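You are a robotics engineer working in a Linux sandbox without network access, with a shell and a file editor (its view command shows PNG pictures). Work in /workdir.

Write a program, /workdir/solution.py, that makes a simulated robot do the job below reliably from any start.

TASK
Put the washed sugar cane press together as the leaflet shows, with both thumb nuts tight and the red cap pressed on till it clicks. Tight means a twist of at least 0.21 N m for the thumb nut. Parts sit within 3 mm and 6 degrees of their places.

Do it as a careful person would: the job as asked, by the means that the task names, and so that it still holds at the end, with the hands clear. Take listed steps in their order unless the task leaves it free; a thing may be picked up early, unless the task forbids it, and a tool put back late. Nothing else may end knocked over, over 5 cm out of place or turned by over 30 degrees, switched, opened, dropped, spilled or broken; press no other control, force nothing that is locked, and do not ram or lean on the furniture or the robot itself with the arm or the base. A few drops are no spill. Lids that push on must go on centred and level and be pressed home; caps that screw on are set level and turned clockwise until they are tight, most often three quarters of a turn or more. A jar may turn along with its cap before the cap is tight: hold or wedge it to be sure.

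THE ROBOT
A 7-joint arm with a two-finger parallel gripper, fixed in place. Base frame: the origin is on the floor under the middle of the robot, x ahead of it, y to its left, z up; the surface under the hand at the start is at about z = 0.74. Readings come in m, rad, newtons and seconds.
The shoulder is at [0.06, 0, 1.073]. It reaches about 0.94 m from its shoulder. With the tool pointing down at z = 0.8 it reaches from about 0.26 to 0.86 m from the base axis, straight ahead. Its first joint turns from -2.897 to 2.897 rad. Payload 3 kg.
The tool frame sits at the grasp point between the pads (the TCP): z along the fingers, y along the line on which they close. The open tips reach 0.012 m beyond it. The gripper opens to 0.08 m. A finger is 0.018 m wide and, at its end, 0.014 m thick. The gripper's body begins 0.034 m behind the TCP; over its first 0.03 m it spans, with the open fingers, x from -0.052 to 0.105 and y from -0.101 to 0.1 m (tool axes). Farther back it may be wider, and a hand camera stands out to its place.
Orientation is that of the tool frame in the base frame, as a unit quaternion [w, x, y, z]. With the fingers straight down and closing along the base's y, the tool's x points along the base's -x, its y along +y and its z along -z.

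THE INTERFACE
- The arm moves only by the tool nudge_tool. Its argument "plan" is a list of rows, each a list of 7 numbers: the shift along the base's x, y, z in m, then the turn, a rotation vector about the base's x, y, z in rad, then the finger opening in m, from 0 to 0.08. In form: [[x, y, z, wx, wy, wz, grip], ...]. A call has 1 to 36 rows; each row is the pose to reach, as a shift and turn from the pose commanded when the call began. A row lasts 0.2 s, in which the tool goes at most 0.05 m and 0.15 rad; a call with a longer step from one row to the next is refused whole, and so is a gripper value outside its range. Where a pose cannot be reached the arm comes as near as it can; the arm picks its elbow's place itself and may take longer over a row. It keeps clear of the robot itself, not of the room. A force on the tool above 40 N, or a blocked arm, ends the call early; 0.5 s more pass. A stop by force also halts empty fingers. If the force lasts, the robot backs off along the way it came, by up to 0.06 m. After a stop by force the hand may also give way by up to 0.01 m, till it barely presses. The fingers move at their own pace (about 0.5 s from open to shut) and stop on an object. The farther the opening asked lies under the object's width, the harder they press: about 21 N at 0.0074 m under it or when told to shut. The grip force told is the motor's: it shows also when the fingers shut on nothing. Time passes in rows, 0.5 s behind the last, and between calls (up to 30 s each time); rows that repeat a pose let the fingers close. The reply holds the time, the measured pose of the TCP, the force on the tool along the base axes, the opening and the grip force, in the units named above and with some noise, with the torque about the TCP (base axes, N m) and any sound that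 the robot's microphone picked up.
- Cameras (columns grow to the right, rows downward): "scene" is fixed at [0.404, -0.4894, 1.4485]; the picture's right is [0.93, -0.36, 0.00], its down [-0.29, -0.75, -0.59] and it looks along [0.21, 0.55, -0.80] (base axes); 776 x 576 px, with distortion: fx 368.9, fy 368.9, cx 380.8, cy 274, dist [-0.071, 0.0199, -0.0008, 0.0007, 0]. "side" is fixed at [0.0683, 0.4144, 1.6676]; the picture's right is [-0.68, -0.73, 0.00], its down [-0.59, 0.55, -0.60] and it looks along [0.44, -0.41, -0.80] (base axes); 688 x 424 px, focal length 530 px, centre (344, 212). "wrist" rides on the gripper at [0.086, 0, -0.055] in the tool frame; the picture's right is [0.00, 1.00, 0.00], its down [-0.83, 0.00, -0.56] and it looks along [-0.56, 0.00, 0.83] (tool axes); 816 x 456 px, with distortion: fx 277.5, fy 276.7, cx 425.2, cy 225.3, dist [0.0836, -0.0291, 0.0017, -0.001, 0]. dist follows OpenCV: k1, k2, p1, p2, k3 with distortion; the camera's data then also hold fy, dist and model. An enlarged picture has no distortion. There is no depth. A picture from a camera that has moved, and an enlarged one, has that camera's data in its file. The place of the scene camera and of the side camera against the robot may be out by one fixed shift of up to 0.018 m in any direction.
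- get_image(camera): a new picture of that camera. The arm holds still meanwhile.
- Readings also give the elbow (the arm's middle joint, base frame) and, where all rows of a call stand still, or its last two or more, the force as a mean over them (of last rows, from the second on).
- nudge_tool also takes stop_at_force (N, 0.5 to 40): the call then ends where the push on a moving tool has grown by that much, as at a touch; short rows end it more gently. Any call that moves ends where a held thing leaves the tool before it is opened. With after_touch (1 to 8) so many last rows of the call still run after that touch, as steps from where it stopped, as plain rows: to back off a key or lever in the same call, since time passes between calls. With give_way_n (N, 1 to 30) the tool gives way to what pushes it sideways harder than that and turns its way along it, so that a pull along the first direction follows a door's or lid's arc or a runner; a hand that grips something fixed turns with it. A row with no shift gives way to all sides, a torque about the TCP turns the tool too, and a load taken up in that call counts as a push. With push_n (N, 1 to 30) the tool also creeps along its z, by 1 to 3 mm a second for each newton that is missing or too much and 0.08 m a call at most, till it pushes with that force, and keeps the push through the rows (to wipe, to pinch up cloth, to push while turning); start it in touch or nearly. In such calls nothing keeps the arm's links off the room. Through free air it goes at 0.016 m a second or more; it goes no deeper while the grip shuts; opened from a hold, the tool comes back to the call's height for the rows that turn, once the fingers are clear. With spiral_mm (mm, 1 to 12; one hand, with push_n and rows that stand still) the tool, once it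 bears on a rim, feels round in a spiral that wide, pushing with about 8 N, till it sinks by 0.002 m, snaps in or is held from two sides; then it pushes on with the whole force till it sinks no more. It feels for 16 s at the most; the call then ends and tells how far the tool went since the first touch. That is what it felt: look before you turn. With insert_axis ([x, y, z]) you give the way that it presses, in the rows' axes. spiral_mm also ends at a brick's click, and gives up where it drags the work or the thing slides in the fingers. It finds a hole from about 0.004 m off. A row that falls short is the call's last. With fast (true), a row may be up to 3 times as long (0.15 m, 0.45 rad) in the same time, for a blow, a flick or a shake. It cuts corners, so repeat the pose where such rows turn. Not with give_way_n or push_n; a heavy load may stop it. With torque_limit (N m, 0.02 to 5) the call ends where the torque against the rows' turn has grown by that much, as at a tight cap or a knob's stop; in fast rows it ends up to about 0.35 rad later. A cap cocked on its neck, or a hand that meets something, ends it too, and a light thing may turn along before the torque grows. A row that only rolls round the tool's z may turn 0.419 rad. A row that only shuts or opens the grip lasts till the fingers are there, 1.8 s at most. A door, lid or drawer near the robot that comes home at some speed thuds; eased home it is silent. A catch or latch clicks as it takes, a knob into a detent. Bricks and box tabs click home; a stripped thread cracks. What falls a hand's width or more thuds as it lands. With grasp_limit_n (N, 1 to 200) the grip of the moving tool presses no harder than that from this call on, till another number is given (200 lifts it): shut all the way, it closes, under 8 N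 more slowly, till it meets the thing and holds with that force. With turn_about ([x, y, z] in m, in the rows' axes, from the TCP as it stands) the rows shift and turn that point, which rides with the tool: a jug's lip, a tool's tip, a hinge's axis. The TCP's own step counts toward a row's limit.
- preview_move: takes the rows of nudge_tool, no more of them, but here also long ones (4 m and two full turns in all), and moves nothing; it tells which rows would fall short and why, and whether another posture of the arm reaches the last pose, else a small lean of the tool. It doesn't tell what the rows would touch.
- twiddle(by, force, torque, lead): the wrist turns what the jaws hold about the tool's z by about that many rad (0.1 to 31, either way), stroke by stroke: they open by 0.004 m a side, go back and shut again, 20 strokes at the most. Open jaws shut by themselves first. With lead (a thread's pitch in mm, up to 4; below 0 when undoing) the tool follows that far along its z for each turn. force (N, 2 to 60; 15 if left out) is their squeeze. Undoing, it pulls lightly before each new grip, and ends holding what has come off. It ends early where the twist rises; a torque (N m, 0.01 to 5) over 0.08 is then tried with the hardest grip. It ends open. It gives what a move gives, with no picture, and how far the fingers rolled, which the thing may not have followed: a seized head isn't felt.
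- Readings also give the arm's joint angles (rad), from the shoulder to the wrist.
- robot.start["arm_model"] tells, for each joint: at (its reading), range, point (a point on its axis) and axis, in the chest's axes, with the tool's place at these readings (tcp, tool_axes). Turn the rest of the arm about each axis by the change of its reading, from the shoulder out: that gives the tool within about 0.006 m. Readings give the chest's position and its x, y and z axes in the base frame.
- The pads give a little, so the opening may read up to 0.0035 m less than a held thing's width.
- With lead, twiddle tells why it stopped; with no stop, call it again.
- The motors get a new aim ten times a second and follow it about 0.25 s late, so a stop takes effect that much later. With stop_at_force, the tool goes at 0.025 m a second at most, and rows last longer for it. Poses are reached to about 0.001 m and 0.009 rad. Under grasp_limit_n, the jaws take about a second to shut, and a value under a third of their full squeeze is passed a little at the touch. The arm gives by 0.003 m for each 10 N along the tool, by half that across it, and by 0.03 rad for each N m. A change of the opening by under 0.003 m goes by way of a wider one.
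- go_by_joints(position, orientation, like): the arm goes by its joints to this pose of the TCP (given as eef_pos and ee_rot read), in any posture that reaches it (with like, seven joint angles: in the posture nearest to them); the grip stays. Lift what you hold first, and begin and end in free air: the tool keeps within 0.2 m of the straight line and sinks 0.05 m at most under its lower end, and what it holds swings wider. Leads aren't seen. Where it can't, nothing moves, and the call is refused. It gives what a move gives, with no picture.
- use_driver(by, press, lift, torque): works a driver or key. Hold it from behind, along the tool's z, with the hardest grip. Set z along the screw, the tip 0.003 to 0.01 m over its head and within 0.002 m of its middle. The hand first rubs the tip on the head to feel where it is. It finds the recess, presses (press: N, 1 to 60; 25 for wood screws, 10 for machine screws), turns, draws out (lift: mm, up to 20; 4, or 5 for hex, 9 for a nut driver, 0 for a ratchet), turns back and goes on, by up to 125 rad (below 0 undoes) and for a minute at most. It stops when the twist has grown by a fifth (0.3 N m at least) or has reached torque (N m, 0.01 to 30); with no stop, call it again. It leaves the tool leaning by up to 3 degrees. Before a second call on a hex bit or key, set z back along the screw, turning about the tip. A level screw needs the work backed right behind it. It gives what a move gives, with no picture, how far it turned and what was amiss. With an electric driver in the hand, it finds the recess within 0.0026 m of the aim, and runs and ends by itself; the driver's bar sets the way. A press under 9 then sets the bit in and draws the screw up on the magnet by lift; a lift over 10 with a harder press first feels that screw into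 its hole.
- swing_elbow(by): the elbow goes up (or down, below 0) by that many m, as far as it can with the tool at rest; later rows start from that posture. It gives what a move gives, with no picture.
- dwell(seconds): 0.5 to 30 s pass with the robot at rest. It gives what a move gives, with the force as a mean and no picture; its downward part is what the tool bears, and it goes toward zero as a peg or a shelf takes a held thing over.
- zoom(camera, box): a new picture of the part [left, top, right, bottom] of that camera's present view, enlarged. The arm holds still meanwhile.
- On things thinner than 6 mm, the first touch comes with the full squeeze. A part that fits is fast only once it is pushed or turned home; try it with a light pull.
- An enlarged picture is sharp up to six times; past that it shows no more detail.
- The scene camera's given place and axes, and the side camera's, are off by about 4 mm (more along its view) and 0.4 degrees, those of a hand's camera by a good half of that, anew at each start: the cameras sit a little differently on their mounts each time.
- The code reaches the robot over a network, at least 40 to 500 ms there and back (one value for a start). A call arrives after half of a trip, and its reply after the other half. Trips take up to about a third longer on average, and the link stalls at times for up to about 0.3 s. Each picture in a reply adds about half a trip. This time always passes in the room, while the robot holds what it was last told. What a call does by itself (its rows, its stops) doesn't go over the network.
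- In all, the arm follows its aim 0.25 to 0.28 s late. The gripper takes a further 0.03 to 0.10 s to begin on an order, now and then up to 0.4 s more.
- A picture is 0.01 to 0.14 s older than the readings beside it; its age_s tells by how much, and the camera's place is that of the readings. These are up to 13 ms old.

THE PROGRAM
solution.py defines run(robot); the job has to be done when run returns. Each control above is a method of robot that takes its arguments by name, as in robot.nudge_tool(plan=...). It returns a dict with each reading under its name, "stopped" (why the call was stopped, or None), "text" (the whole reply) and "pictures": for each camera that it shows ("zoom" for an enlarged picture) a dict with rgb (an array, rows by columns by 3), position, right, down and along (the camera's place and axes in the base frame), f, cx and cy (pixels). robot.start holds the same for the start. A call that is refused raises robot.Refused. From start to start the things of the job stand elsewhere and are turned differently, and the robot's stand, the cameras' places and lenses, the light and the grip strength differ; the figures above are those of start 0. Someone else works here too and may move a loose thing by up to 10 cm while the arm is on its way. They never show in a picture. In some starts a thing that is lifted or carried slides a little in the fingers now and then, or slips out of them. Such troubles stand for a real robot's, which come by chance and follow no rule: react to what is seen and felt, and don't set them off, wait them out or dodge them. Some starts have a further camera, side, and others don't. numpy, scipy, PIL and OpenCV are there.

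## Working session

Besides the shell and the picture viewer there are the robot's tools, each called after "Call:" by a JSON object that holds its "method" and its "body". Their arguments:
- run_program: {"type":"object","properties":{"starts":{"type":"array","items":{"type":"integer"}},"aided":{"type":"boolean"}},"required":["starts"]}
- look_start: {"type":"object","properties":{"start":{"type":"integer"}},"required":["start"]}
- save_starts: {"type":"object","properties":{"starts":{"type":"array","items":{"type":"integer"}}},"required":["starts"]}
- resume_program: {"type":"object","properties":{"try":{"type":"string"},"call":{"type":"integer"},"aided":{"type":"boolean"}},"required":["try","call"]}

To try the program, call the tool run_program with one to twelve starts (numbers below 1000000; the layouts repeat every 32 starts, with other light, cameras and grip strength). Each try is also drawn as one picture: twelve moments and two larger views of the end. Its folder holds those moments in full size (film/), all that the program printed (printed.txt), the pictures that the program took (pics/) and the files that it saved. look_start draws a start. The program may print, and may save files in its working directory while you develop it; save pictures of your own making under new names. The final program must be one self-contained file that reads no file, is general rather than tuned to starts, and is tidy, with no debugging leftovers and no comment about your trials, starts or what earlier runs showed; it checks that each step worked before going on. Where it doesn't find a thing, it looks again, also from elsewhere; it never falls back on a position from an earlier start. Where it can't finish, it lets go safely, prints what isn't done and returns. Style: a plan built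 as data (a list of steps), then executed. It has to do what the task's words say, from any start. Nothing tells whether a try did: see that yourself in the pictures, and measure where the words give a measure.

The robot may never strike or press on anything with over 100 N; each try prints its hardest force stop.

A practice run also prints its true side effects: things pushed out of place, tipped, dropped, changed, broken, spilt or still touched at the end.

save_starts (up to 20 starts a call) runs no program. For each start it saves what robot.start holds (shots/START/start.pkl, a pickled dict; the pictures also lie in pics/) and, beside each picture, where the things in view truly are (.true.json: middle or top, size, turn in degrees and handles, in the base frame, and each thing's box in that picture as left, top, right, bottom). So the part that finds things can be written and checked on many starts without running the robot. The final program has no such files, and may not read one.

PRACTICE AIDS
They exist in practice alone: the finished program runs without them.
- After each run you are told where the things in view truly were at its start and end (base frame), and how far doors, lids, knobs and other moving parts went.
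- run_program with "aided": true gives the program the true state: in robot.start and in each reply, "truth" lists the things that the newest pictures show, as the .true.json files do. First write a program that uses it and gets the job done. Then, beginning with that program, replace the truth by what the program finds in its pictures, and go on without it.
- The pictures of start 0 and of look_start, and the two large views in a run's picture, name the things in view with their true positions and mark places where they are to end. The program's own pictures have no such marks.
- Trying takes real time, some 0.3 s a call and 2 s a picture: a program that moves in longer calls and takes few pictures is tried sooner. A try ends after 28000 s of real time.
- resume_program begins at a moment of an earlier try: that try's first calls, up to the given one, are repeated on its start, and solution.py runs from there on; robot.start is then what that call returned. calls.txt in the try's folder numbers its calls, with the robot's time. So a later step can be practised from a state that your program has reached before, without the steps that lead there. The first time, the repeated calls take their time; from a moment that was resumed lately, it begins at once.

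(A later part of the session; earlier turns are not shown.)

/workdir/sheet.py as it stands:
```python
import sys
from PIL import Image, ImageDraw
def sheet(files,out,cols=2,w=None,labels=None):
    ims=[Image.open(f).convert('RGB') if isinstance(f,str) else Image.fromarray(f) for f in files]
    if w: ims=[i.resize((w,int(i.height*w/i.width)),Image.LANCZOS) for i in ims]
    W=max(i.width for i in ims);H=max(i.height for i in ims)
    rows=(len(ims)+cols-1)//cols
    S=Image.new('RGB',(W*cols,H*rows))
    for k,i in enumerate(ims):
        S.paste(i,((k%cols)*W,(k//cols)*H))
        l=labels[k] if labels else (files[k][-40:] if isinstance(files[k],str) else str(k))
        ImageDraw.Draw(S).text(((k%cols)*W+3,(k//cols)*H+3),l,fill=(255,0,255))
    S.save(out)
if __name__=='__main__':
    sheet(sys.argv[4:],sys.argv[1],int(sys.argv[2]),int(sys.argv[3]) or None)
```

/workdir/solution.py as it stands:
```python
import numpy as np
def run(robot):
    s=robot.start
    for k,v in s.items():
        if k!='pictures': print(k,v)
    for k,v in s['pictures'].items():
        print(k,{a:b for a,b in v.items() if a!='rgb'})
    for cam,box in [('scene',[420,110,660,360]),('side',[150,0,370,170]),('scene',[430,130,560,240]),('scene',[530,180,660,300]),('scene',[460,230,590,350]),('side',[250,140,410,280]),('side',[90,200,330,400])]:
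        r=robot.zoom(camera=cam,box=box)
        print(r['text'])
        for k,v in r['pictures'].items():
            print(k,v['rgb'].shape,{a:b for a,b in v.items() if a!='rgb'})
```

View /workdir/tmp/a.png

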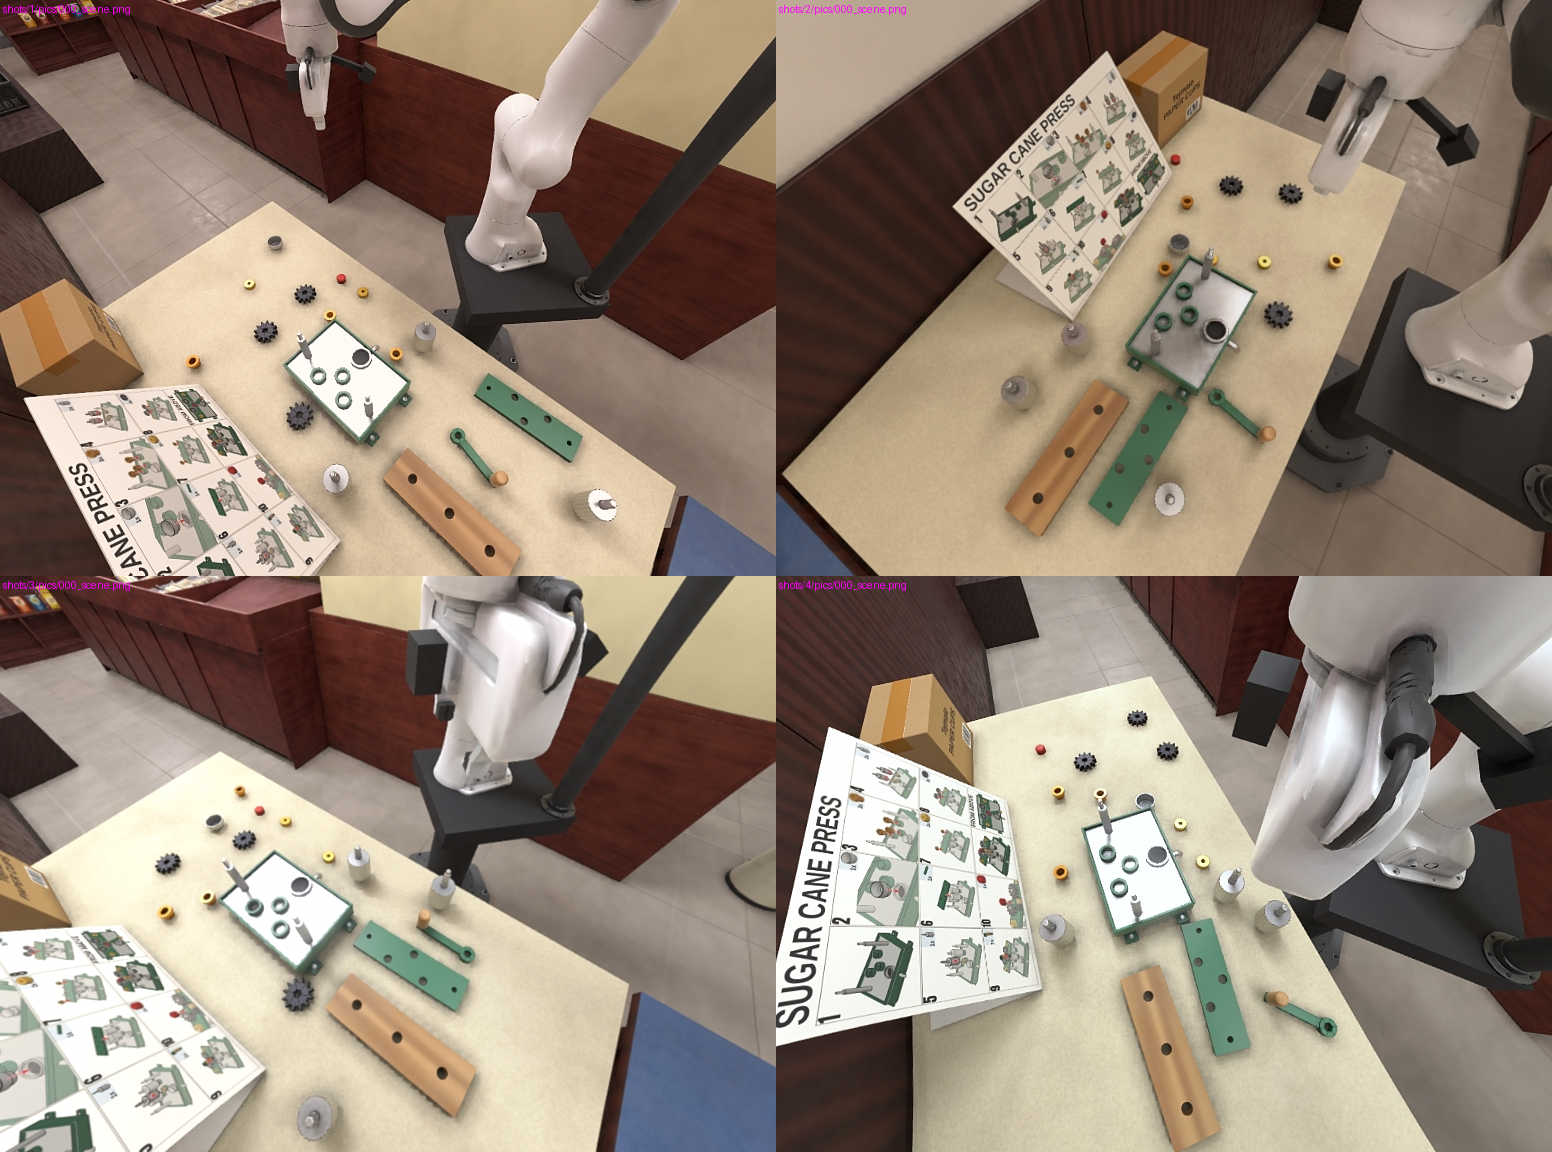

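View /workdir/tmp/b.png

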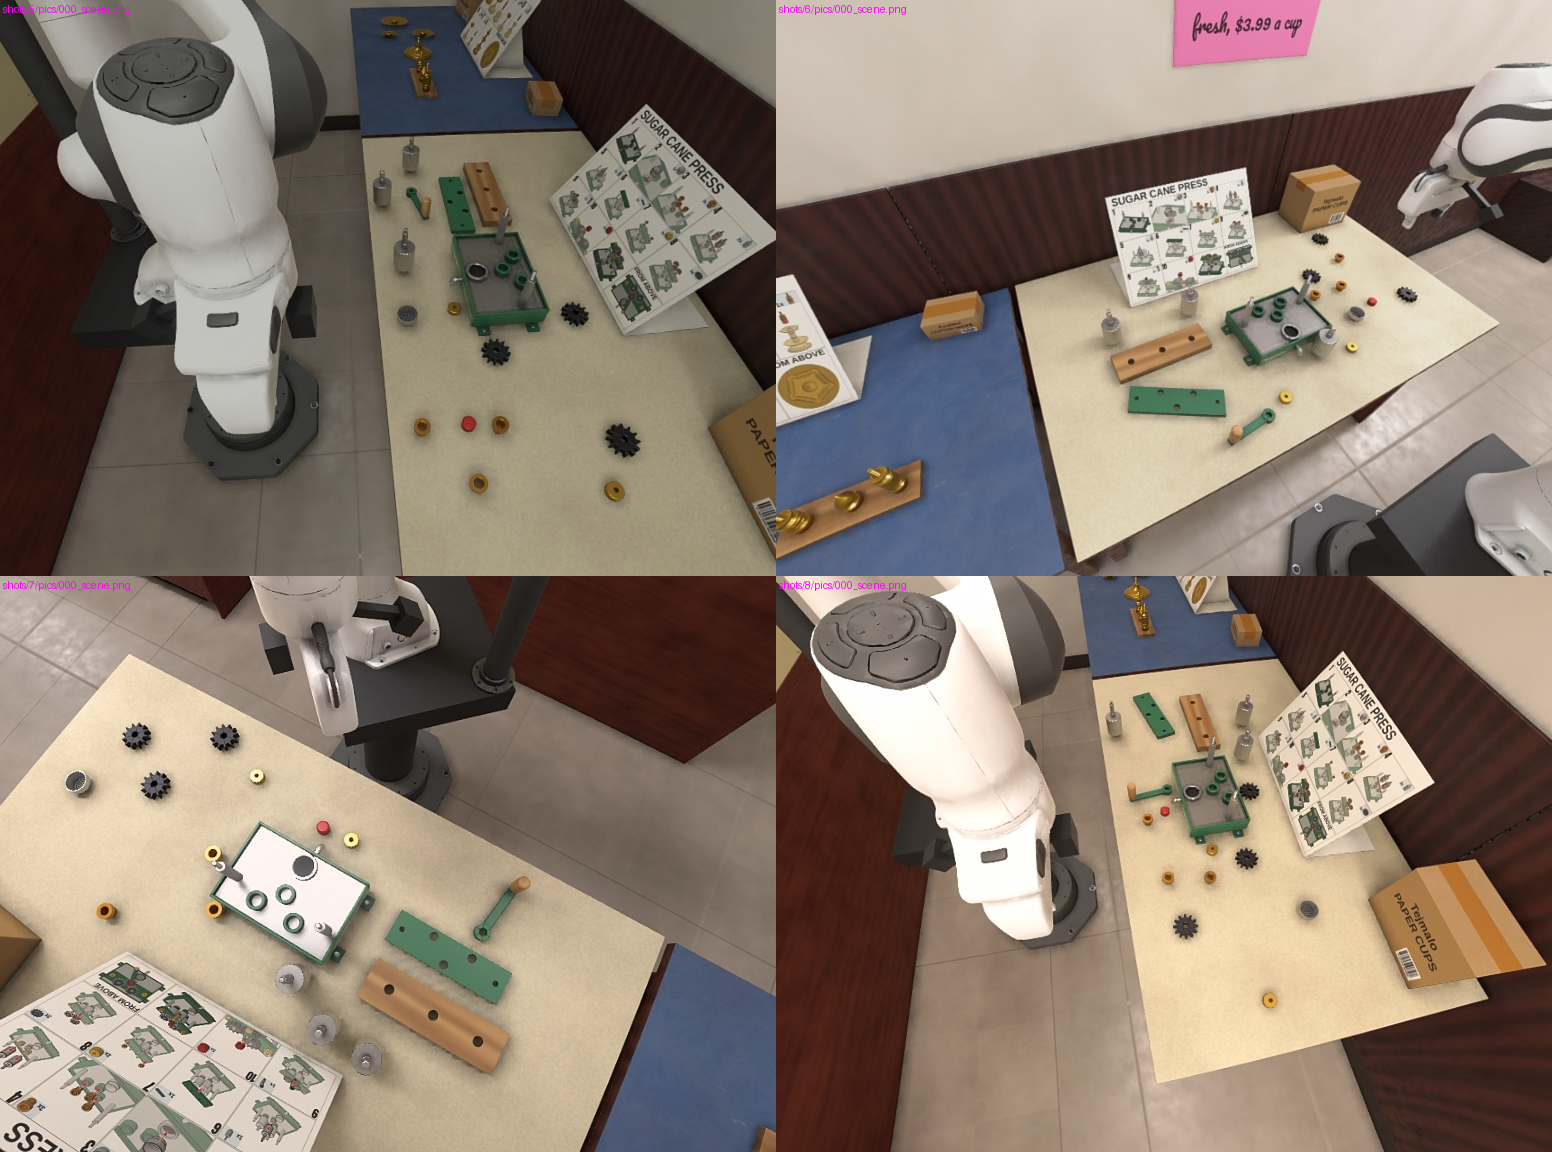

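```bash
cd /workdir; cat > lib0.py <<'E'
import numpy as np, cv2, pickle
from scipy.spatial.transform import Rotation as Rot
def quatR(q): return Rot.from_quat([q[1],q[2],q[3],q[0]]).as_matrix()
def Rquat(R):
    q=Rot.from_matrix(R).as_quat(); return [float(q[3]),float(q[0]),float(q[1]),float(q[2])]
def rv(v): return Rot.from_rotvec(np.asarray(v,float)).as_matrix()
def Rz(a): return rv([0,0,a])
DOWN=np.diag([-1.,1.,-1.])
def down(yaw,pitch=0.):
    return Rz(yaw)@rv([0,-pitch,0])@DOWN
CAM=np.array([0.086,0,-0.055])
class Arm:
    def __init__(s,robot):
        s.r=robot; s.take(robot.start); s.cp=s.p.copy(); s.cR=s.R.copy(); s.grip=0.08
    def take(s,r):
        s.last=r
        if 'eef_pos' in r:
            s.p=np.array(r['eef_pos']); s.R=quatR(r['ee_rot'])
        return r
    def go(s,p,R=None,grip=None,step=0.045,hold=0,**kw):
        R=s.R if R is None else R
        if grip is not None: s.grip=grip
        d=np.array(p)-s.p; w=Rot.from_matrix(R@s.R.T).as_rotvec()
        n=int(max(1,np.ceil(np.linalg.norm(d)/step),np.ceil(np.linalg.norm(w)/0.14)))
        rows=[[*(d*k/n),*(w*k/n),s.grip] for k in range(1,n+1)]
        rows+= [rows[-1]]*hold
        r=s.take(s.r.nudge_tool(plan=[[float(x) for x in r] for r in rows],**kw))
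        print('go',np.round(p,4),'err',np.round((s.p-p)*1e3,1),'rot',np.round(Rot.from_matrix(s.R@R.T).as_rotvec(),4),'F',r['ft_force'],'w',r['grip_width'],r['stopped'],'t',r['t'],list(r.get('pictures',{})))
        return r
    def box(s,P,half,pic):
        P=np.array(P,float); d=P-pic['position']; z=d@pic['along']
        u=pic['cx']+pic['f']*(d@pic['right'])/z; v=pic['cy']+pic['f']*(d@pic['down'])/z
        h=half*pic['f']/z
        H,W=pic['rgb'].shape[:2]
        return [int(max(0,u-h)),int(max(0,v-h)),int(min(W,u+h)),int(min(H,v+h))]
E
cat > e1.py <<'E'
def run(robot):
    a=Arm(robot)
    r=a.go([0.55,-0.1,1.05],down(-0.15,0.55))
    print(r['text'])
    r=a.go([0.62,-0.13,1.0],down(-0.15,0.55))
    robot.get_image(camera='wrist')
    r=a.go([0.62,-0.13,1.05],down(-0.15,0.55))
    robot.get_image(camera='wrist')
E
cat lib0.py e1.py > solution.py
```

```text
(no output)
```

Call:
{"method": "run_program", "body": {"starts": [0]}}

```text
start 0: the program ran to its end; ended at 6 s after 5 calls; force stops 0; side effects: none; picture: runs/003_start0/film.png
truly, at the start (base frame, m): juice strainer middle [0.532, -0.346, 0.751], turned -131.0 degrees; bronze bushing middle [0.7, 0.006, 0.751], turned -61.0 degrees; bronze bushing middle [0.558, -0.432, 0.751], turned -84.0 degrees; bronze bushing middle [0.39, -0.034, 0.751], turned 98.0 degrees; short roller middle [0.385, 0.284, 0.793], turned -67.0 degrees; short roller middle [0.832, 0.341, 0.762], turned 70.0 degrees; long roller middle [0.731, 0.094, 0.802], turned -6.0 degrees; top plate middle [0.546, 0.226, 0.746], turned -85.0 degrees; gear middle [0.446, -0.219, 0.747], turned -126.0 degrees; gear middle [0.715, -0.128, 0.747], turned -83.0 degrees; gear middle [0.561, -0.206, 0.747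], turned 155.0 degrees; crank middle [0.475, 0.212, 0.771], turned -87.0 degrees; thumb nut middle [0.395, 0.103, 0.746], turned 48.0 degrees; thumb nut middle [0.49, -0.075, 0.746], turned -147.0 degrees; crank cap middle [0.437, -0.351, 0.748], turned 73.0 degrees
truly, at the end (base frame, m): juice strainer middle [0.532, -0.346, 0.751], turned -131.0 degrees; bronze bushing middle [0.7, 0.006, 0.751], turned -61.0 degrees; bronze bushing middle [0.558, -0.432, 0.751], turned -84.0 degrees; bronze bushing middle [0.39, -0.034, 0.751], turned 98.0 degrees; short roller middle [0.385, 0.284, 0.793], turned -67.0 degrees; short roller middle [0.832, 0.341, 0.762], turned 70.0 degrees; long roller middle [0.731, 0.094, 0.802], turned -6.0 degrees; top plate middle [0.546, 0.226, 0.746], turned -85.0 degrees; gear middle [0.446, -0.219, 0.747], turned -126.0 degrees; gear middle [0.715, -0.128, 0.747], turned -83.0 degrees; gear middle [0.561, -0.206, 0.747], turned 155.0 degrees; crank middle [0.475, 0.212, 0.771], turned -87.0 degrees; thumb nut middle [0.395, 0.103, 0.746], turned 48.0 degrees; thumb nut middle [0.49, -0.075, 0.746], turned -147.0 degrees; crank cap middle [0.437, -0.351, 0.748], turned 73.0 degrees; leaflet middle [0.889, -0.099, 0.873], turned -85.0 degrees
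go [ 0.55 -0.1   1.05] err [-0.7  1.1 -0.9] rot [0.0028 0.0034 0.0009] F [0.3, 0.1, -0.7] w 0.0797 None t 2.3 []
t: 2.3
eef_pos: [0.5493, -0.0989, 1.0491]
ee_rot: [0.269, 0.072, 0.96, -0.019]
ft_force: [0.3, 0.1, -0.7]
ft_torque: [0.0, 0.0, 0.0]
grip_width: 0.0797
grasp_force: 0.0
joint angles: [-0.283, -0.284, 0.105, 2.655, 0.195, 0.229, -0.204]
elbow: [0.0507, 0.0117, 1.3999]
joints allow a turn about the tool's z of: [2.967, -4.363]
chest position: [-0.0002, -0.0, 1.073]
chest axes: [[1.0, 0.0001, 0.0], [-0.0001, 1.0, 0.0], [0.0, 0.0, 1.0]]
go [ 0.62 -0.13  1.  ] err [ 1.6 -2.   1.8] rot [0.0007 0.0016 0.0004] F [0.0, 0.4, 0.8] w 0.0797 None t 3.7 []
go [ 0.62 -0.13  1.05] err [-0.8 -0.5 -1.3] rot [-0.0013 -0.0065 -0.002 ] F [-0.4, -0.5, 1.1] w 0.0797 None t 5.2 []
```

```bash
cd /workdir; ls runs/003_start0/pics; cat runs/003_start0/calls.txt; python3 sheet.py tmp/a.png 1 0 runs/003_start0/pics/00[1-9]*.png
```

```text
000_scene.json
000_scene.png
000_side.json
000_side.png
000_wrist.json
000_wrist.png
003_wrist.json
003_wrist.png
006_wrist.json
006_wrist.png
1 2.3 s nudge_tool
2 3.7 s nudge_tool
3 3.9 s get_image
4 5.2 s nudge_tool
5 5.4 s get_image
```

View /workdir/tmp/a.png

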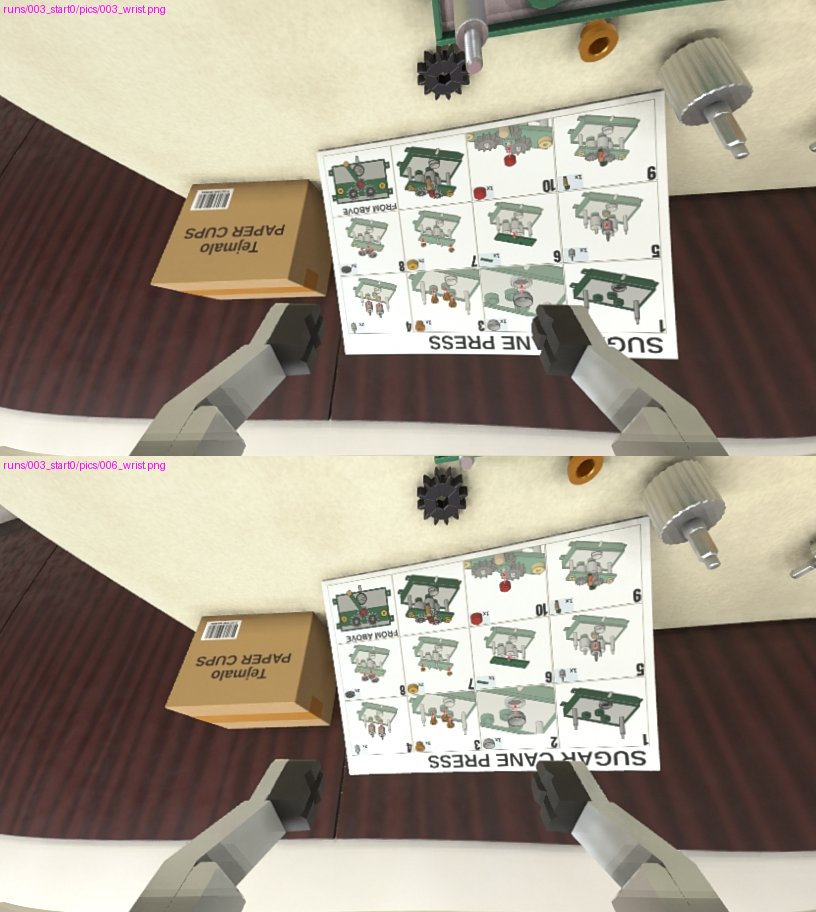

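```bash
cd /workdir; cat > e1.py <<'E'
def run(robot):
    a=Arm(robot)
    r=a.go([0.55,-0.1,1.05],down(-0.15,0.55))
    r=a.go([0.62,-0.13,1.05],down(-0.15,0.55))
    for b in [[320,100,480,190],[470,65,660,170],[330,175,480,235],[470,150,660,230],[335,225,490,295],[480,220,660,300]]:
        robot.zoom(camera='wrist',box=b)
    def look(P,yaw,pitch,dist,half):
        R=down(yaw,pitch)
        along=R@np.array([-0.56,0,0.83]); dn=R@np.array([-0.83,0,-0.56])
        ray=along-0.1*dn; ray/=np.linalg.norm(ray)
        c=np.array(P)-ray*dist
        p=c-R@CAM
        print('tcp',p)
        a.go([a.p[0],a.p[1],max(a.p[2],0.98)])
        a.go([p[0],p[1],max(p[2],0.98)],R)
        a.go(p,R,hold=1)
        pic=robot.get_image(camera='wrist')['pictures']['wrist']
        r=robot.zoom(camera='wrist',box=a.box(P,half,pic))
        print(r['text'])
    B=[0.6,0.02,0.78]
    look(B,0,-0.45,0.30,0.13)
    look(B,0,0.,0.30,0.13)
    look(B,1.2,0.,0.30,0.13)
    look(B,-1.2,0.,0.30,0.13)
    look([0.832,0.341,0.762],0.4,-0.1,0.25,0.06)
    look([0.731,0.094,0.802],0.,0.5,0.28,0.075)
    look([0.52,0.22,0.75],0.,-0.45,0.28,0.12)
    look([0.446,-0.219,0.747],0.,-0.45,0.2,0.04)
    look([0.532,-0.346,0.751],-0.5,0.3,0.22,0.035)
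    look([0.558,-0.432,0.751],-0.5,0.3,0.22,0.035)
    look([0.437,-0.351,0.748],-0.8,0.2,0.22,0.035)
    look([0.395,0.103,0.746],0.,-0.1,0.22,0.035)
E
cat lib0.py e1.py > solution.py
```

```text
(no output)
```

Call:
{"method": "run_program", "body": {"starts": [0], "aided": true}}

```text
start 0: the program ran to its end; ended at 74 s after 68 calls; force stops 0; side effects: none; picture: runs/004_start0/film.png
truly, at the start (base frame, m): juice strainer middle [0.532, -0.346, 0.751], turned -131.0 degrees; bronze bushing middle [0.7, 0.006, 0.751], turned -61.0 degrees; bronze bushing middle [0.558, -0.432, 0.751], turned -84.0 degrees; bronze bushing middle [0.39, -0.034, 0.751], turned 98.0 degrees; short roller middle [0.385, 0.284, 0.793], turned -67.0 degrees; short roller middle [0.832, 0.341, 0.762], turned 70.0 degrees; long roller middle [0.731, 0.094, 0.802], turned -6.0 degrees; top plate middle [0.546, 0.226, 0.746], turned -85.0 degrees; gear middle [0.446, -0.219, 0.747], turned -126.0 degrees; gear middle [0.715, -0.128, 0.747], turned -83.0 degrees; gear middle [0.561, -0.206, 0.747], turned 155.0 degrees; crank middle [0.475, 0.212, 0.771], turned -87.0 degrees; thumb nut middle [0.395, 0.103, 0.746], turned 48.0 degrees; thumb nut middle [0.49, -0.075, 0.746], turned -147.0 degrees; crank cap middle [0.437, -0.351, 0.748], turned 73.0 degrees
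truly, at the end (base frame, m): juice strainer middle [0.532, -0.346, 0.751], turned -131.0 degrees; bronze bushing middle [0.7, 0.006, 0.751], turned -61.0 degrees; bronze bushing middle [0.558, -0.432, 0.751], turned -84.0 degrees; bronze bushing middle [0.39, -0.034, 0.751], turned 98.0 degrees; short roller middle [0.385, 0.284, 0.793], turned -67.0 degrees; short roller middle [0.832, 0.341, 0.762], turned 70.0 degrees; long roller middle [0.731, 0.094, 0.802], turned -6.0 degrees; top plate middle [0.546, 0.226, 0.746], turned -85.0 degrees; gear middle [0.446, -0.219, 0.747], turned -126.0 degrees; gear middle [0.715, -0.128, 0.747], turned -83.0 degrees; gear middle [0.561, -0.206, 0.747], turned 155.0 degrees; crank middle [0.475, 0.212, 0.771], turned -87.0 degrees; thumb nut middle [0.395, 0.103, 0.746], turned 48.0 degrees; thumb nut middle [0.49, -0.075, 0.746], turned -147.0 degrees; crank cap middle [0.437, -0.351, 0.748], turned 73.0 degrees; roller holder middle [0.687, 0.296, 0.75], turned -113.0 degrees
-0.8 -0.1 -0.5] rot [-0.0039 -0.0003  0.0009] F [0.5, -1.5, -0.6] w 0.0797 None t 42.5 []
go [0.5612 0.22   0.9428] err [ 1.4 -0.1 -1.4] rot [ 0.0039  0.0016 -0.0009] F [-0.1, -0.1, 0.5] w 0.0797 None t 43.7 []
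1.91 times; it has an f, cx and cy of its own
tcp [ 0.49074335 -0.219       0.85987591]
go [0.5626 0.2199 0.98  ] err [ 0.6  1.  -0.9] rot [-0.     -0.0039 -0.    ] F [0.1, 0.0, -1.0] w 0.0797 None t 45.4 []
go [ 0.4907 -0.219   0.98  ] err [-1.5  2.9  0.8] rot [0.0024 0.004  0.0015] F [-0.3, 0.0, 0.4] w 0.0797 None t 48.9 []
go [ 0.4907 -0.219   0.8599] err [ 0.1 -2.3  1.8] rot [-0.0019 -0.0003  0.0004] F [0.4, -0.2, 0.5] w 0.0797 None t 51.2 []
4.09 times; it has an f, cx and cy of its own
tcp [ 0.48069312 -0.31797092  0.87811061]
go [ 0.4908 -0.2213  0.98  ] err [ 0.1  1.5 -0.9] rot [ 0.     -0.0019  0.    ] F [-0.1, 0.0, 1.1] w 0.0797 None t 53.2 []
go [ 0.4807 -0.318   0.98  ] err [ 0.7 -3.6  0.5] rot [ 0.0053  0.0023 -0.0041] F [0.1, 0.0, -0.1] w 0.0797 None t 55.4 []
go [ 0.4807 -0.318   0.8781] err [-0.7  1.1 -0.9] rot [-0.0061  0.0011  0.0003] F [0.8, 1.1, -0.2] w 0.0797 None t 57.0 []
5.15 times; it has an f, cx and cy of its own
tcp [ 0.50669312 -0.40397092  0.87811061]
go [ 0.48   -0.3169  0.98  ] err [ 0.8 -0.4  0.9] rot [-0.0019  0.0005 -0.0003] F [-0.1, 0.2, -0.4] w 0.0797 None t 59.0 []
go [ 0.5067 -0.404   0.98  ] err [1.2 0.6 1.1] rot [ 0.0035 -0.0013  0.0018] F [0.0, -0.2, 0.6] w 0.0797 None t 60.4 []
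go [ 0.5067 -0.404   0.8781] err [-2.3  1.3 -1.3] rot [ 0.0011 -0.0028  0.0016] F [0.4, -0.4, 0.2] w 0.0797 None t 61.9 []
5.15 times; it has an f, cx and cy of its own
tcp [ 0.40531244 -0.31837327  0.88031224]
go [ 0.5044 -0.4027  0.98  ] err [ 0.7 -1.8  0.3] rot [ 0.0005  0.0019 -0.0001] F [-0.3, -0.1, -0.4] w 0.0797 None t 63.9 []
go [ 0.4053 -0.3184  0.98  ] err [ 1.1  1.4 -2.2] rot [-0.0082  0.0009 -0.0046] F [-0.3, 0.3, -0.4] w 0.0797 None t 65.3 []
go [ 0.4053 -0.3184  0.8803] err [-2.  -2.6 -0.8] rot [0.0044 0.0027 0.0078] F [0.5, -0.1, 0.4] w 0.0797 None t 67.0 []
5.09 times; it has an f, cx and cy of its own
tcp [0.3906504  0.103      0.88584353]
go [ 0.4033 -0.321   0.98  ] err [-1.6  1.6  1.6] rot [0. 0. 0.] F [0.9, 0.3, 0.8] w 0.0797 None t 69.0 []
go [0.3907 0.103  0.98  ] err [3.3 0.1 1.9] rot [0.    0.002 0.   ] F [0.2, 0.2, -0.2] w 0.0797 None t 71.8 []
go [0.3907 0.103  0.8858] err [-0.5  0.8 -0.4] rot [ 0.0019 -0.004  -0.0021] F [-0.6, 0.4, 0.0] w 0.0797 None t 73.3 []
5.09 times; it has an f, cx and cy of its own
```

```bash
cd /workdir; ls runs/004_start0/pics | grep png | tr '\n' ' '; python3 - <<'E'
import glob
from sheet import sheet
import numpy as np
from PIL import Image
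f=sorted(glob.glob('runs/004_start0/pics/*zoom.png'))
sheet([np.array(Image.open(x).convert('RGB').rotate(180)) for x in f[:6]],'tmp/a.png',2)
sheet(f[6:12],'tmp/b.png',2)
sheet(f[12:18],'tmp/c.png',2)
E
```

```text
000_scene.png 000_side.png 000_wrist.png 003_zoom.png 004_zoom.png 005_zoom.png 006_zoom.png 007_zoom.png 009_zoom.png 013_wrist.png 014_zoom.png 019_wrist.png 020_zoom.png 025_wrist.png 026_zoom.png 032_wrist.png 033_zoom.png 038_wrist.png 039_zoom.png 044_wrist.png 045_zoom.png 049_wrist.png 051_zoom.png 056_wrist.png 057_zoom.png 062_wrist.png 063_zoom.png 067_wrist.png 069_zoom.png 073_wrist.png 074_zoom.png 080_wrist.png 081_zoom.png 
```

View /workdir/tmp/a.png

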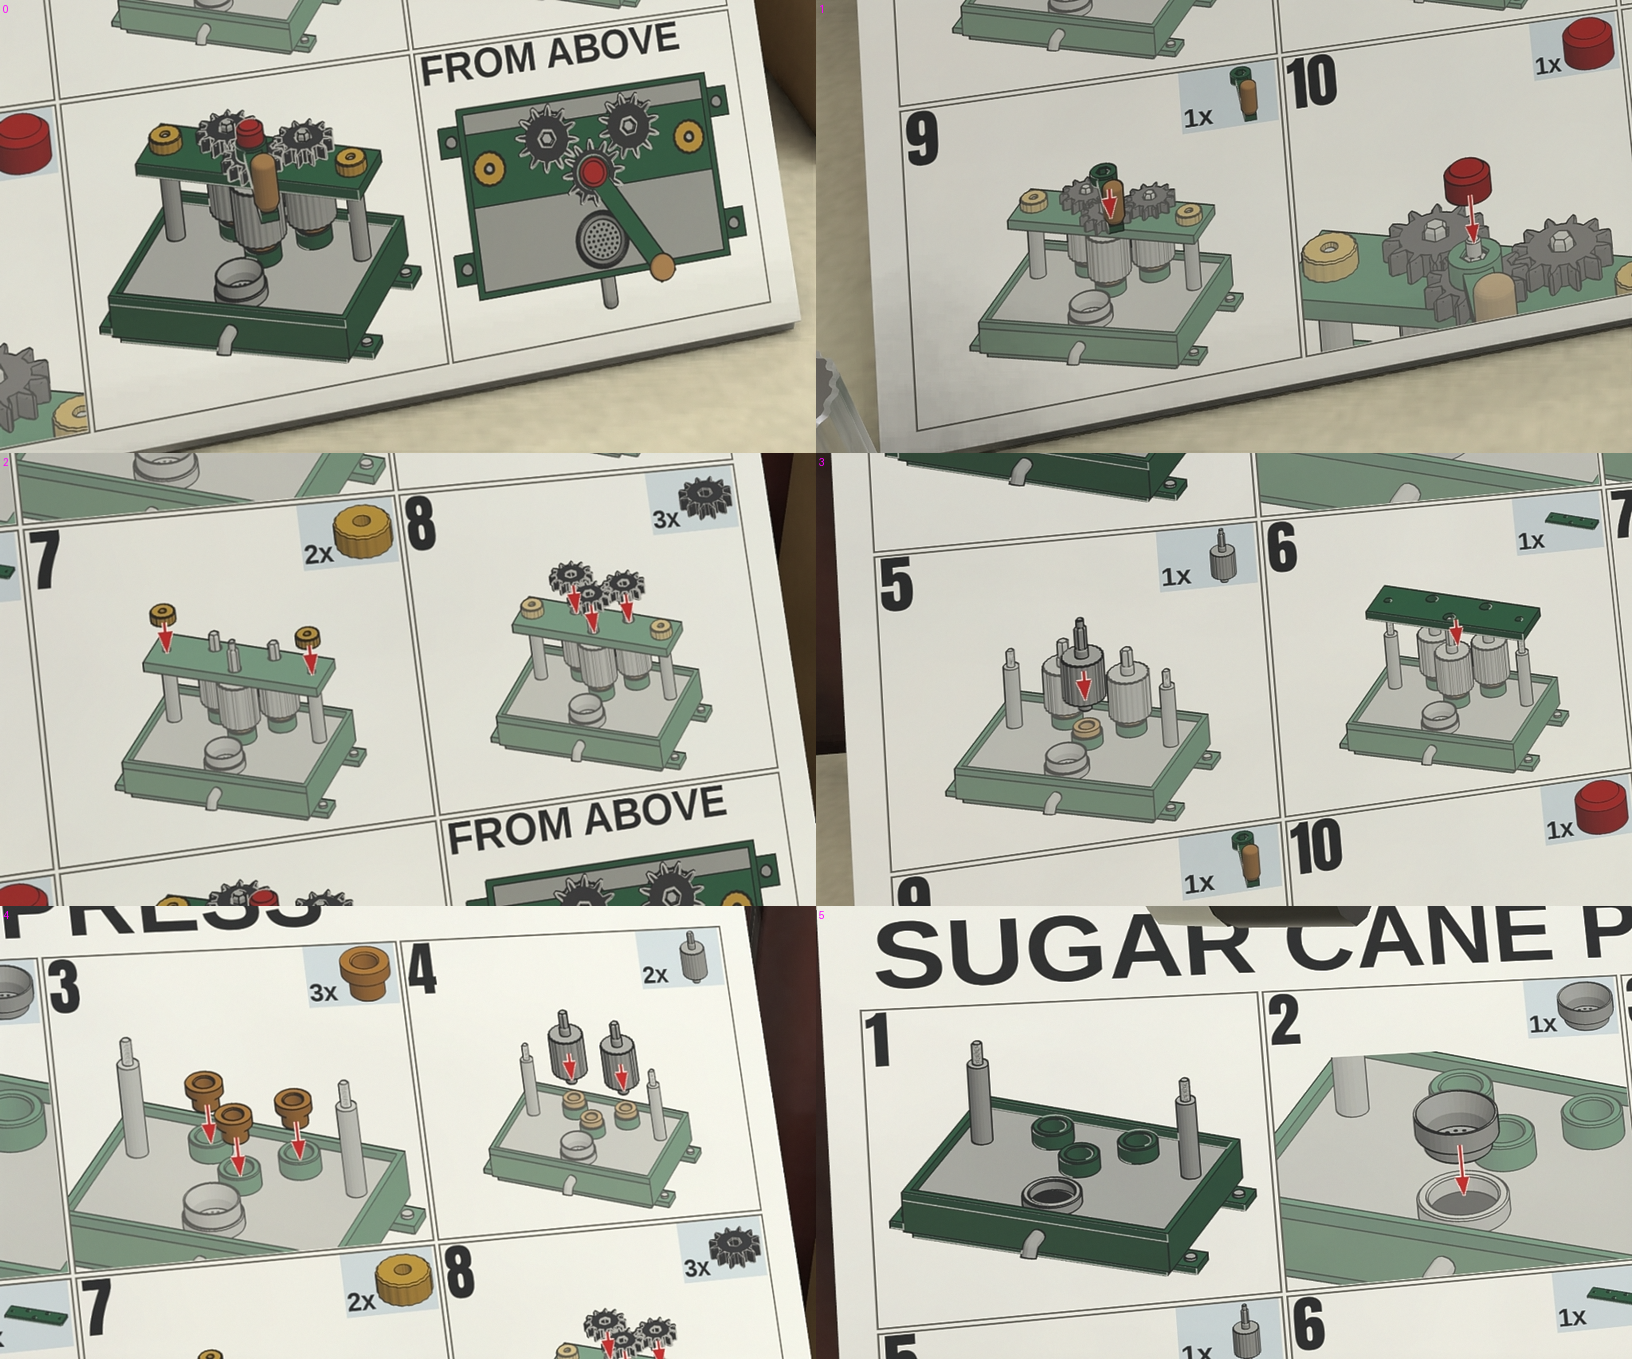

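View /workdir/tmp/b.png

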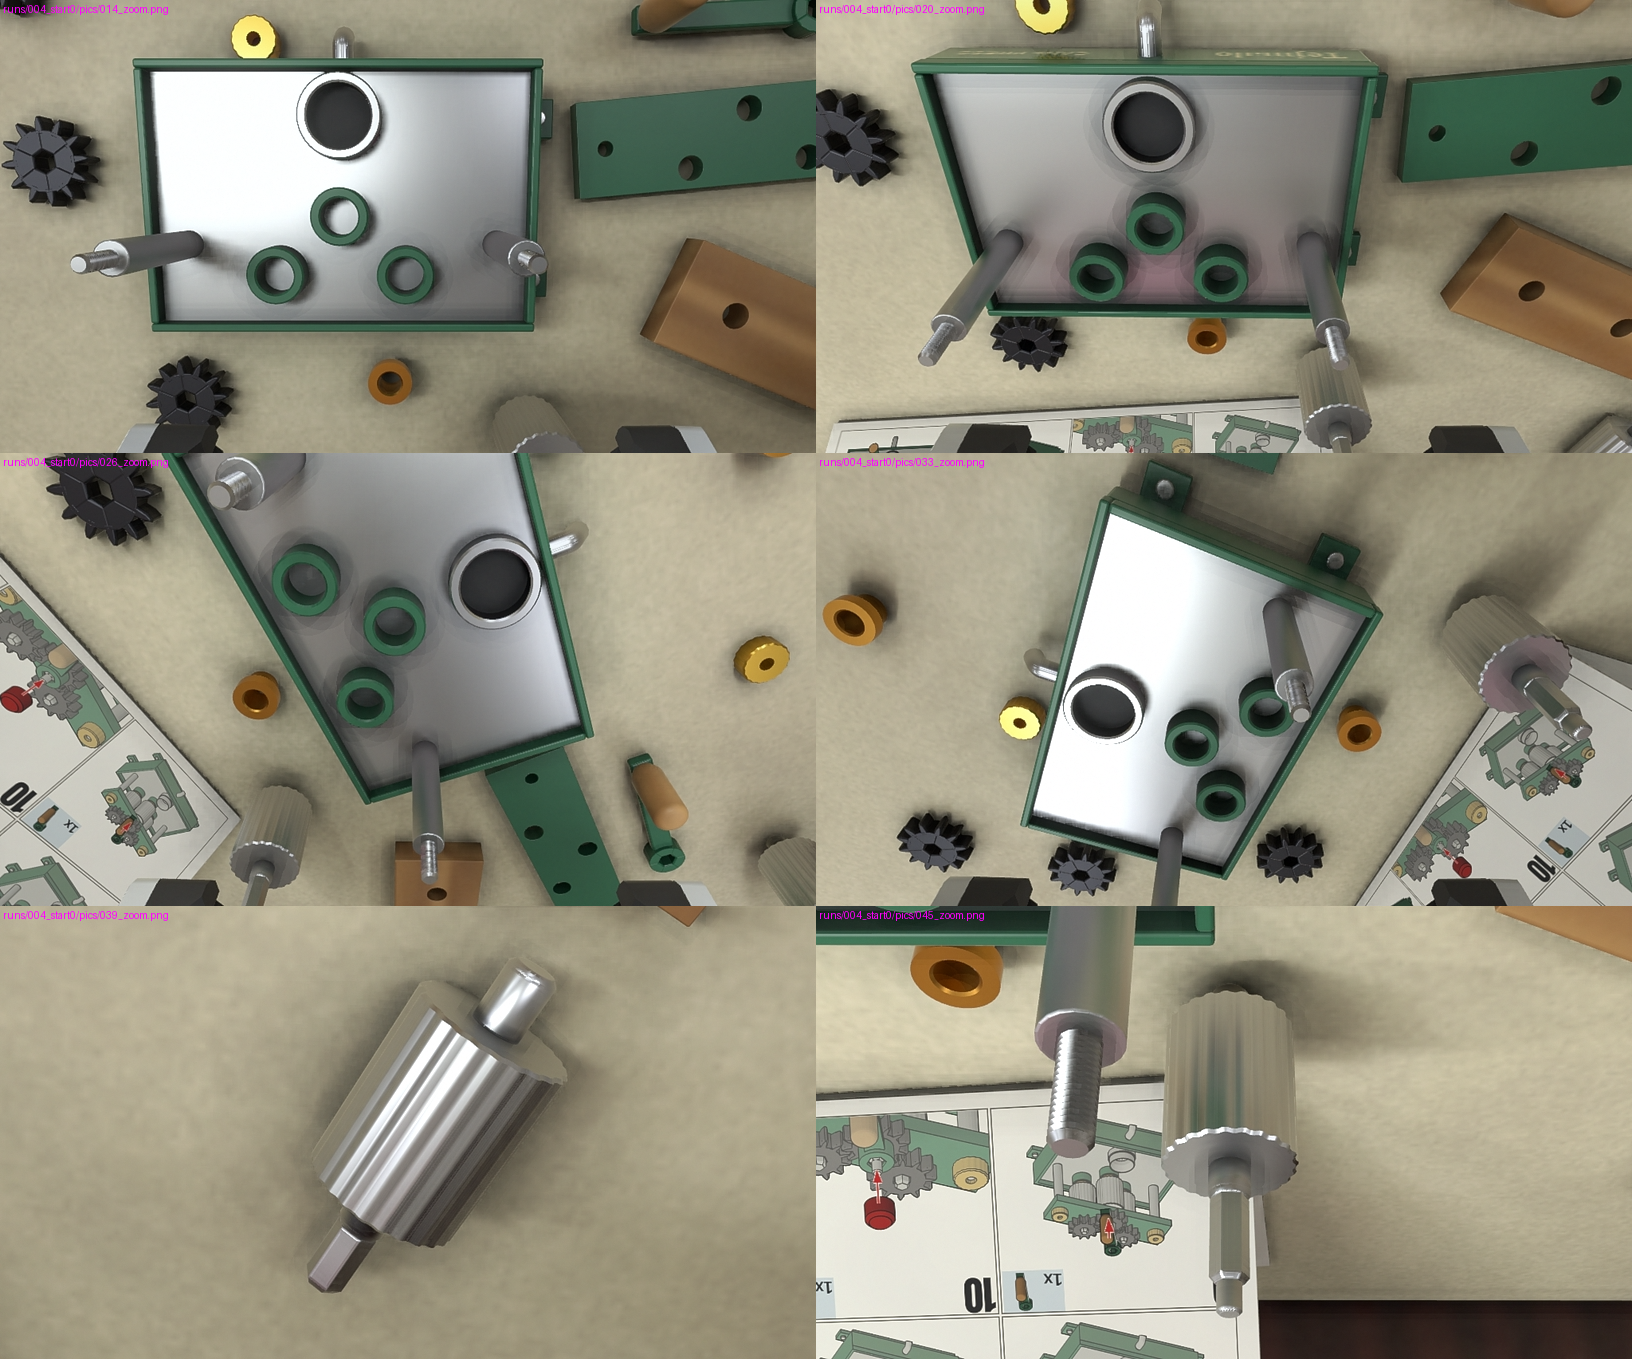

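View /workdir/tmp/c.png

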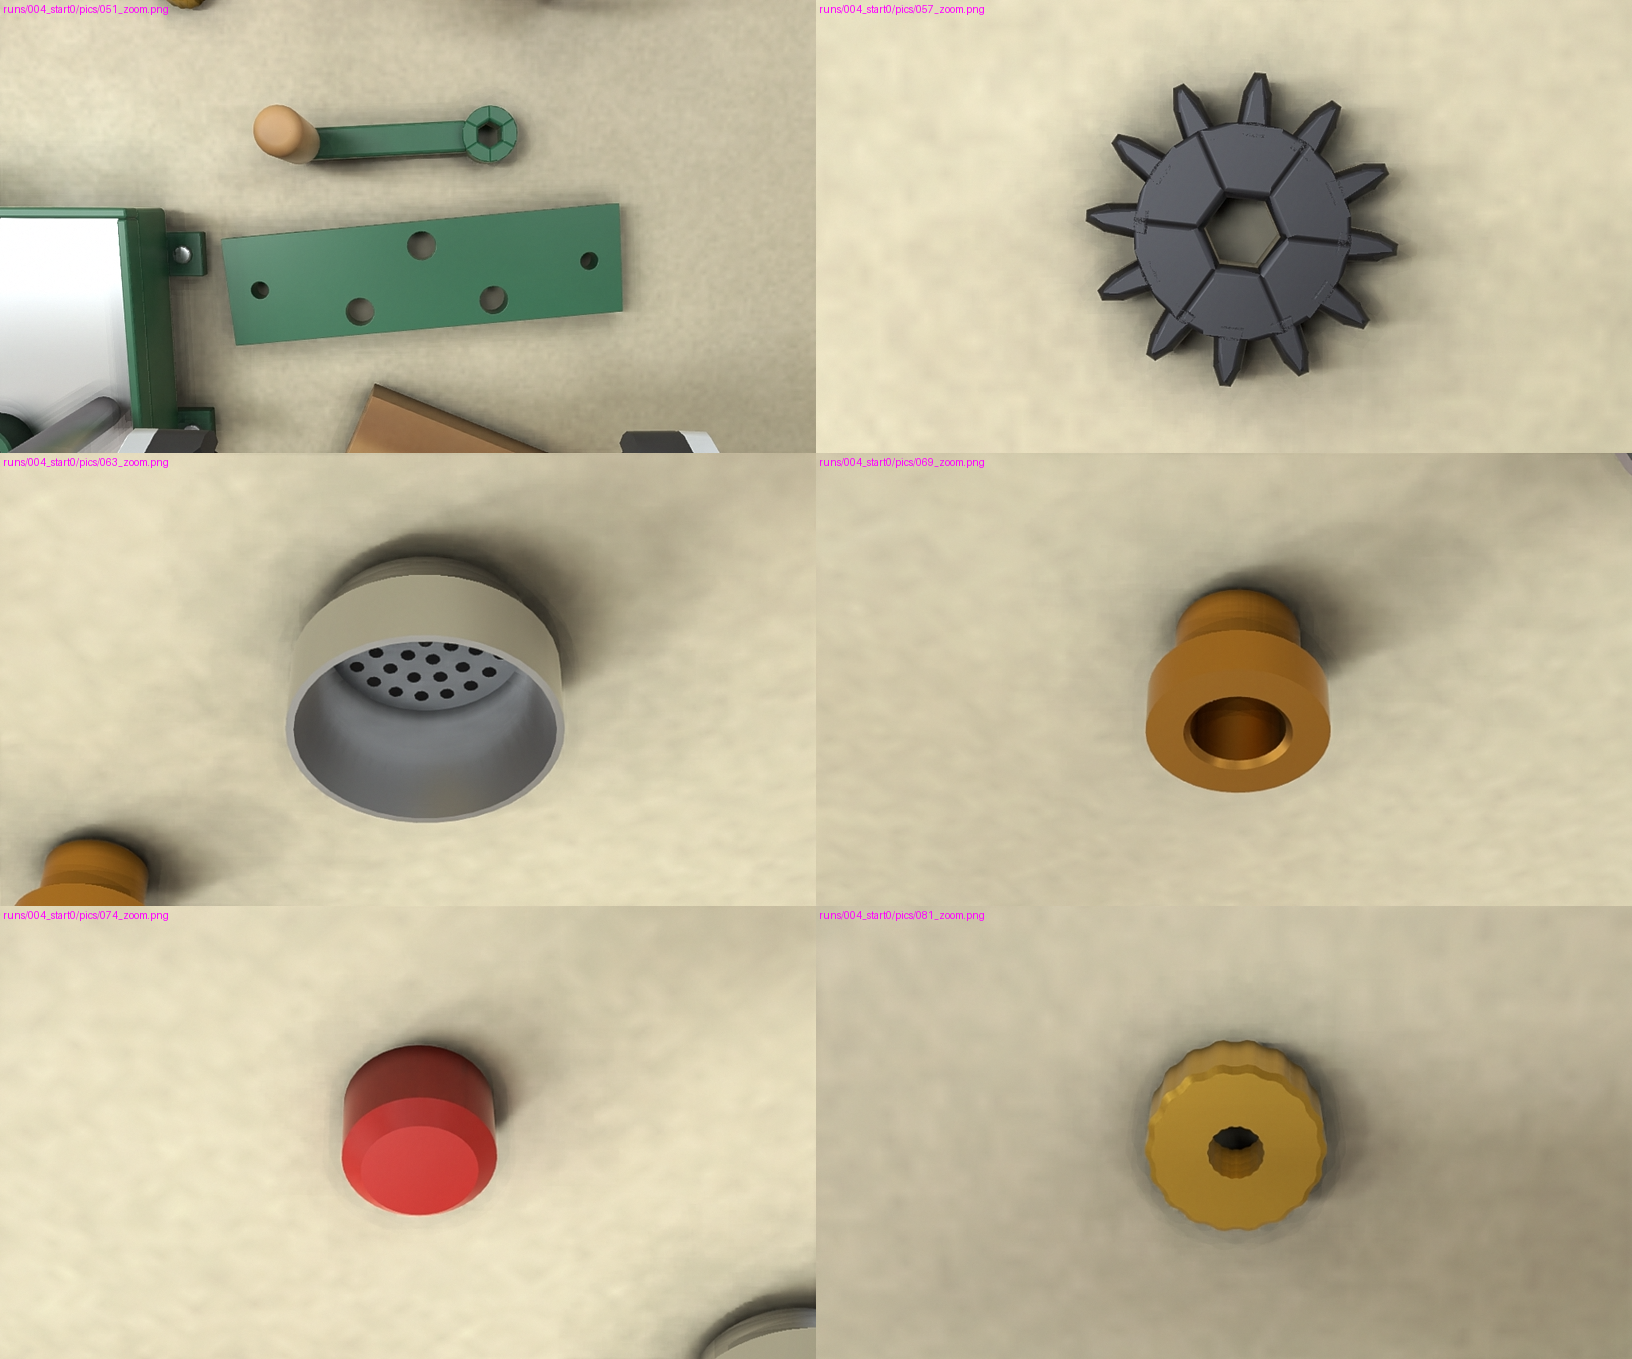

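```bash
cd /workdir
cat > e1.py <<'E'
def run(robot):
    import sys
    sys.stdout=open('log.txt','w')
    a=Arm(robot)
    cp=a.p.copy(); cR=a.R.copy()
    def cgo(p,R,hold=0,g=0.08,**kw):
        nonlocal cp,cR
        d=np.array(p)-cp; w=Rot.from_matrix(R@cR.T).as_rotvec()
        n=int(max(1,np.ceil(np.linalg.norm(d)/0.045),np.ceil(np.linalg.norm(w)/0.14)))
        rows=[[*(d*k/n),*(w*k/n),g] for k in range(1,n+1)]
        rows+=[rows[-1]]*hold
        r=a.take(robot.nudge_tool(plan=[[float(x) for x in r] for r in rows],**kw))
        cp=np.array(p,float); cR=R
        print('cgo',np.round(p,4),'err',np.round((a.p-cp)*1e3,1),np.round(Rot.from_matrix(a.R@R.T).as_rotvec(),4),r['ft_force'],r['t'],r['stopped'])
    P=np.array([0.55,0.0,0.98]); R=down(0.3)
    cgo(P,R)
    for i in range(3): cgo(P,R)
    for i in range(3):
        r=a.take(robot.dwell(seconds=0.5)); print('dwell',np.round((a.p-cp)*1e3,1),r['ft_force'],r['ft_torque'])
    for d in [0.0002,0.0005,0.001,0.002,0.004,0.01,0.0101,0.0095,0.009,0.005,0.0,0.0]:
        cgo(P+[d,0,0],R)
    for d in [0.0005,0.001,0.002,0.004,0.0,0.0]:
        cgo(P+[0,d,d],R)
    for q in [[0.5,0.2,1.0],[0.7,0.2,0.95],[0.4,-0.2,0.95],[0.55,0,0.98]]:
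        cgo(q,down(0.8)); cgo(q,down(0.8)); cgo(q,down(-0.5)); cgo(q,down(-0.5),hold=3)
    for d in [0.002,0.005,0.01,0.02,0.0]:
        cgo(P,down(-0.5+d))
    P=np.array([0.5,-0.12,1.0])
    for yaw in [-0.37,-0.37+np.pi/2,-0.37-np.pi/2,-0.37+np.pi*3/4]:
        for g in [0.08]:
            cgo(P,down(yaw),hold=1,g=g)
            for c in ['scene','side']:
                r=robot.zoom(camera=c,box=a.box(P+[0,0,0.07],0.15,robot.start['pictures'][c]))
    print(robot.preview_move(plan=[[0.38,0.12,-0.25,0,0,0,0.08]]))
    sys.stdout.close(); sys.stdout=sys.__stdout__
E
cat lib0.py e1.py > solution.py
```

```text
(no output)
```

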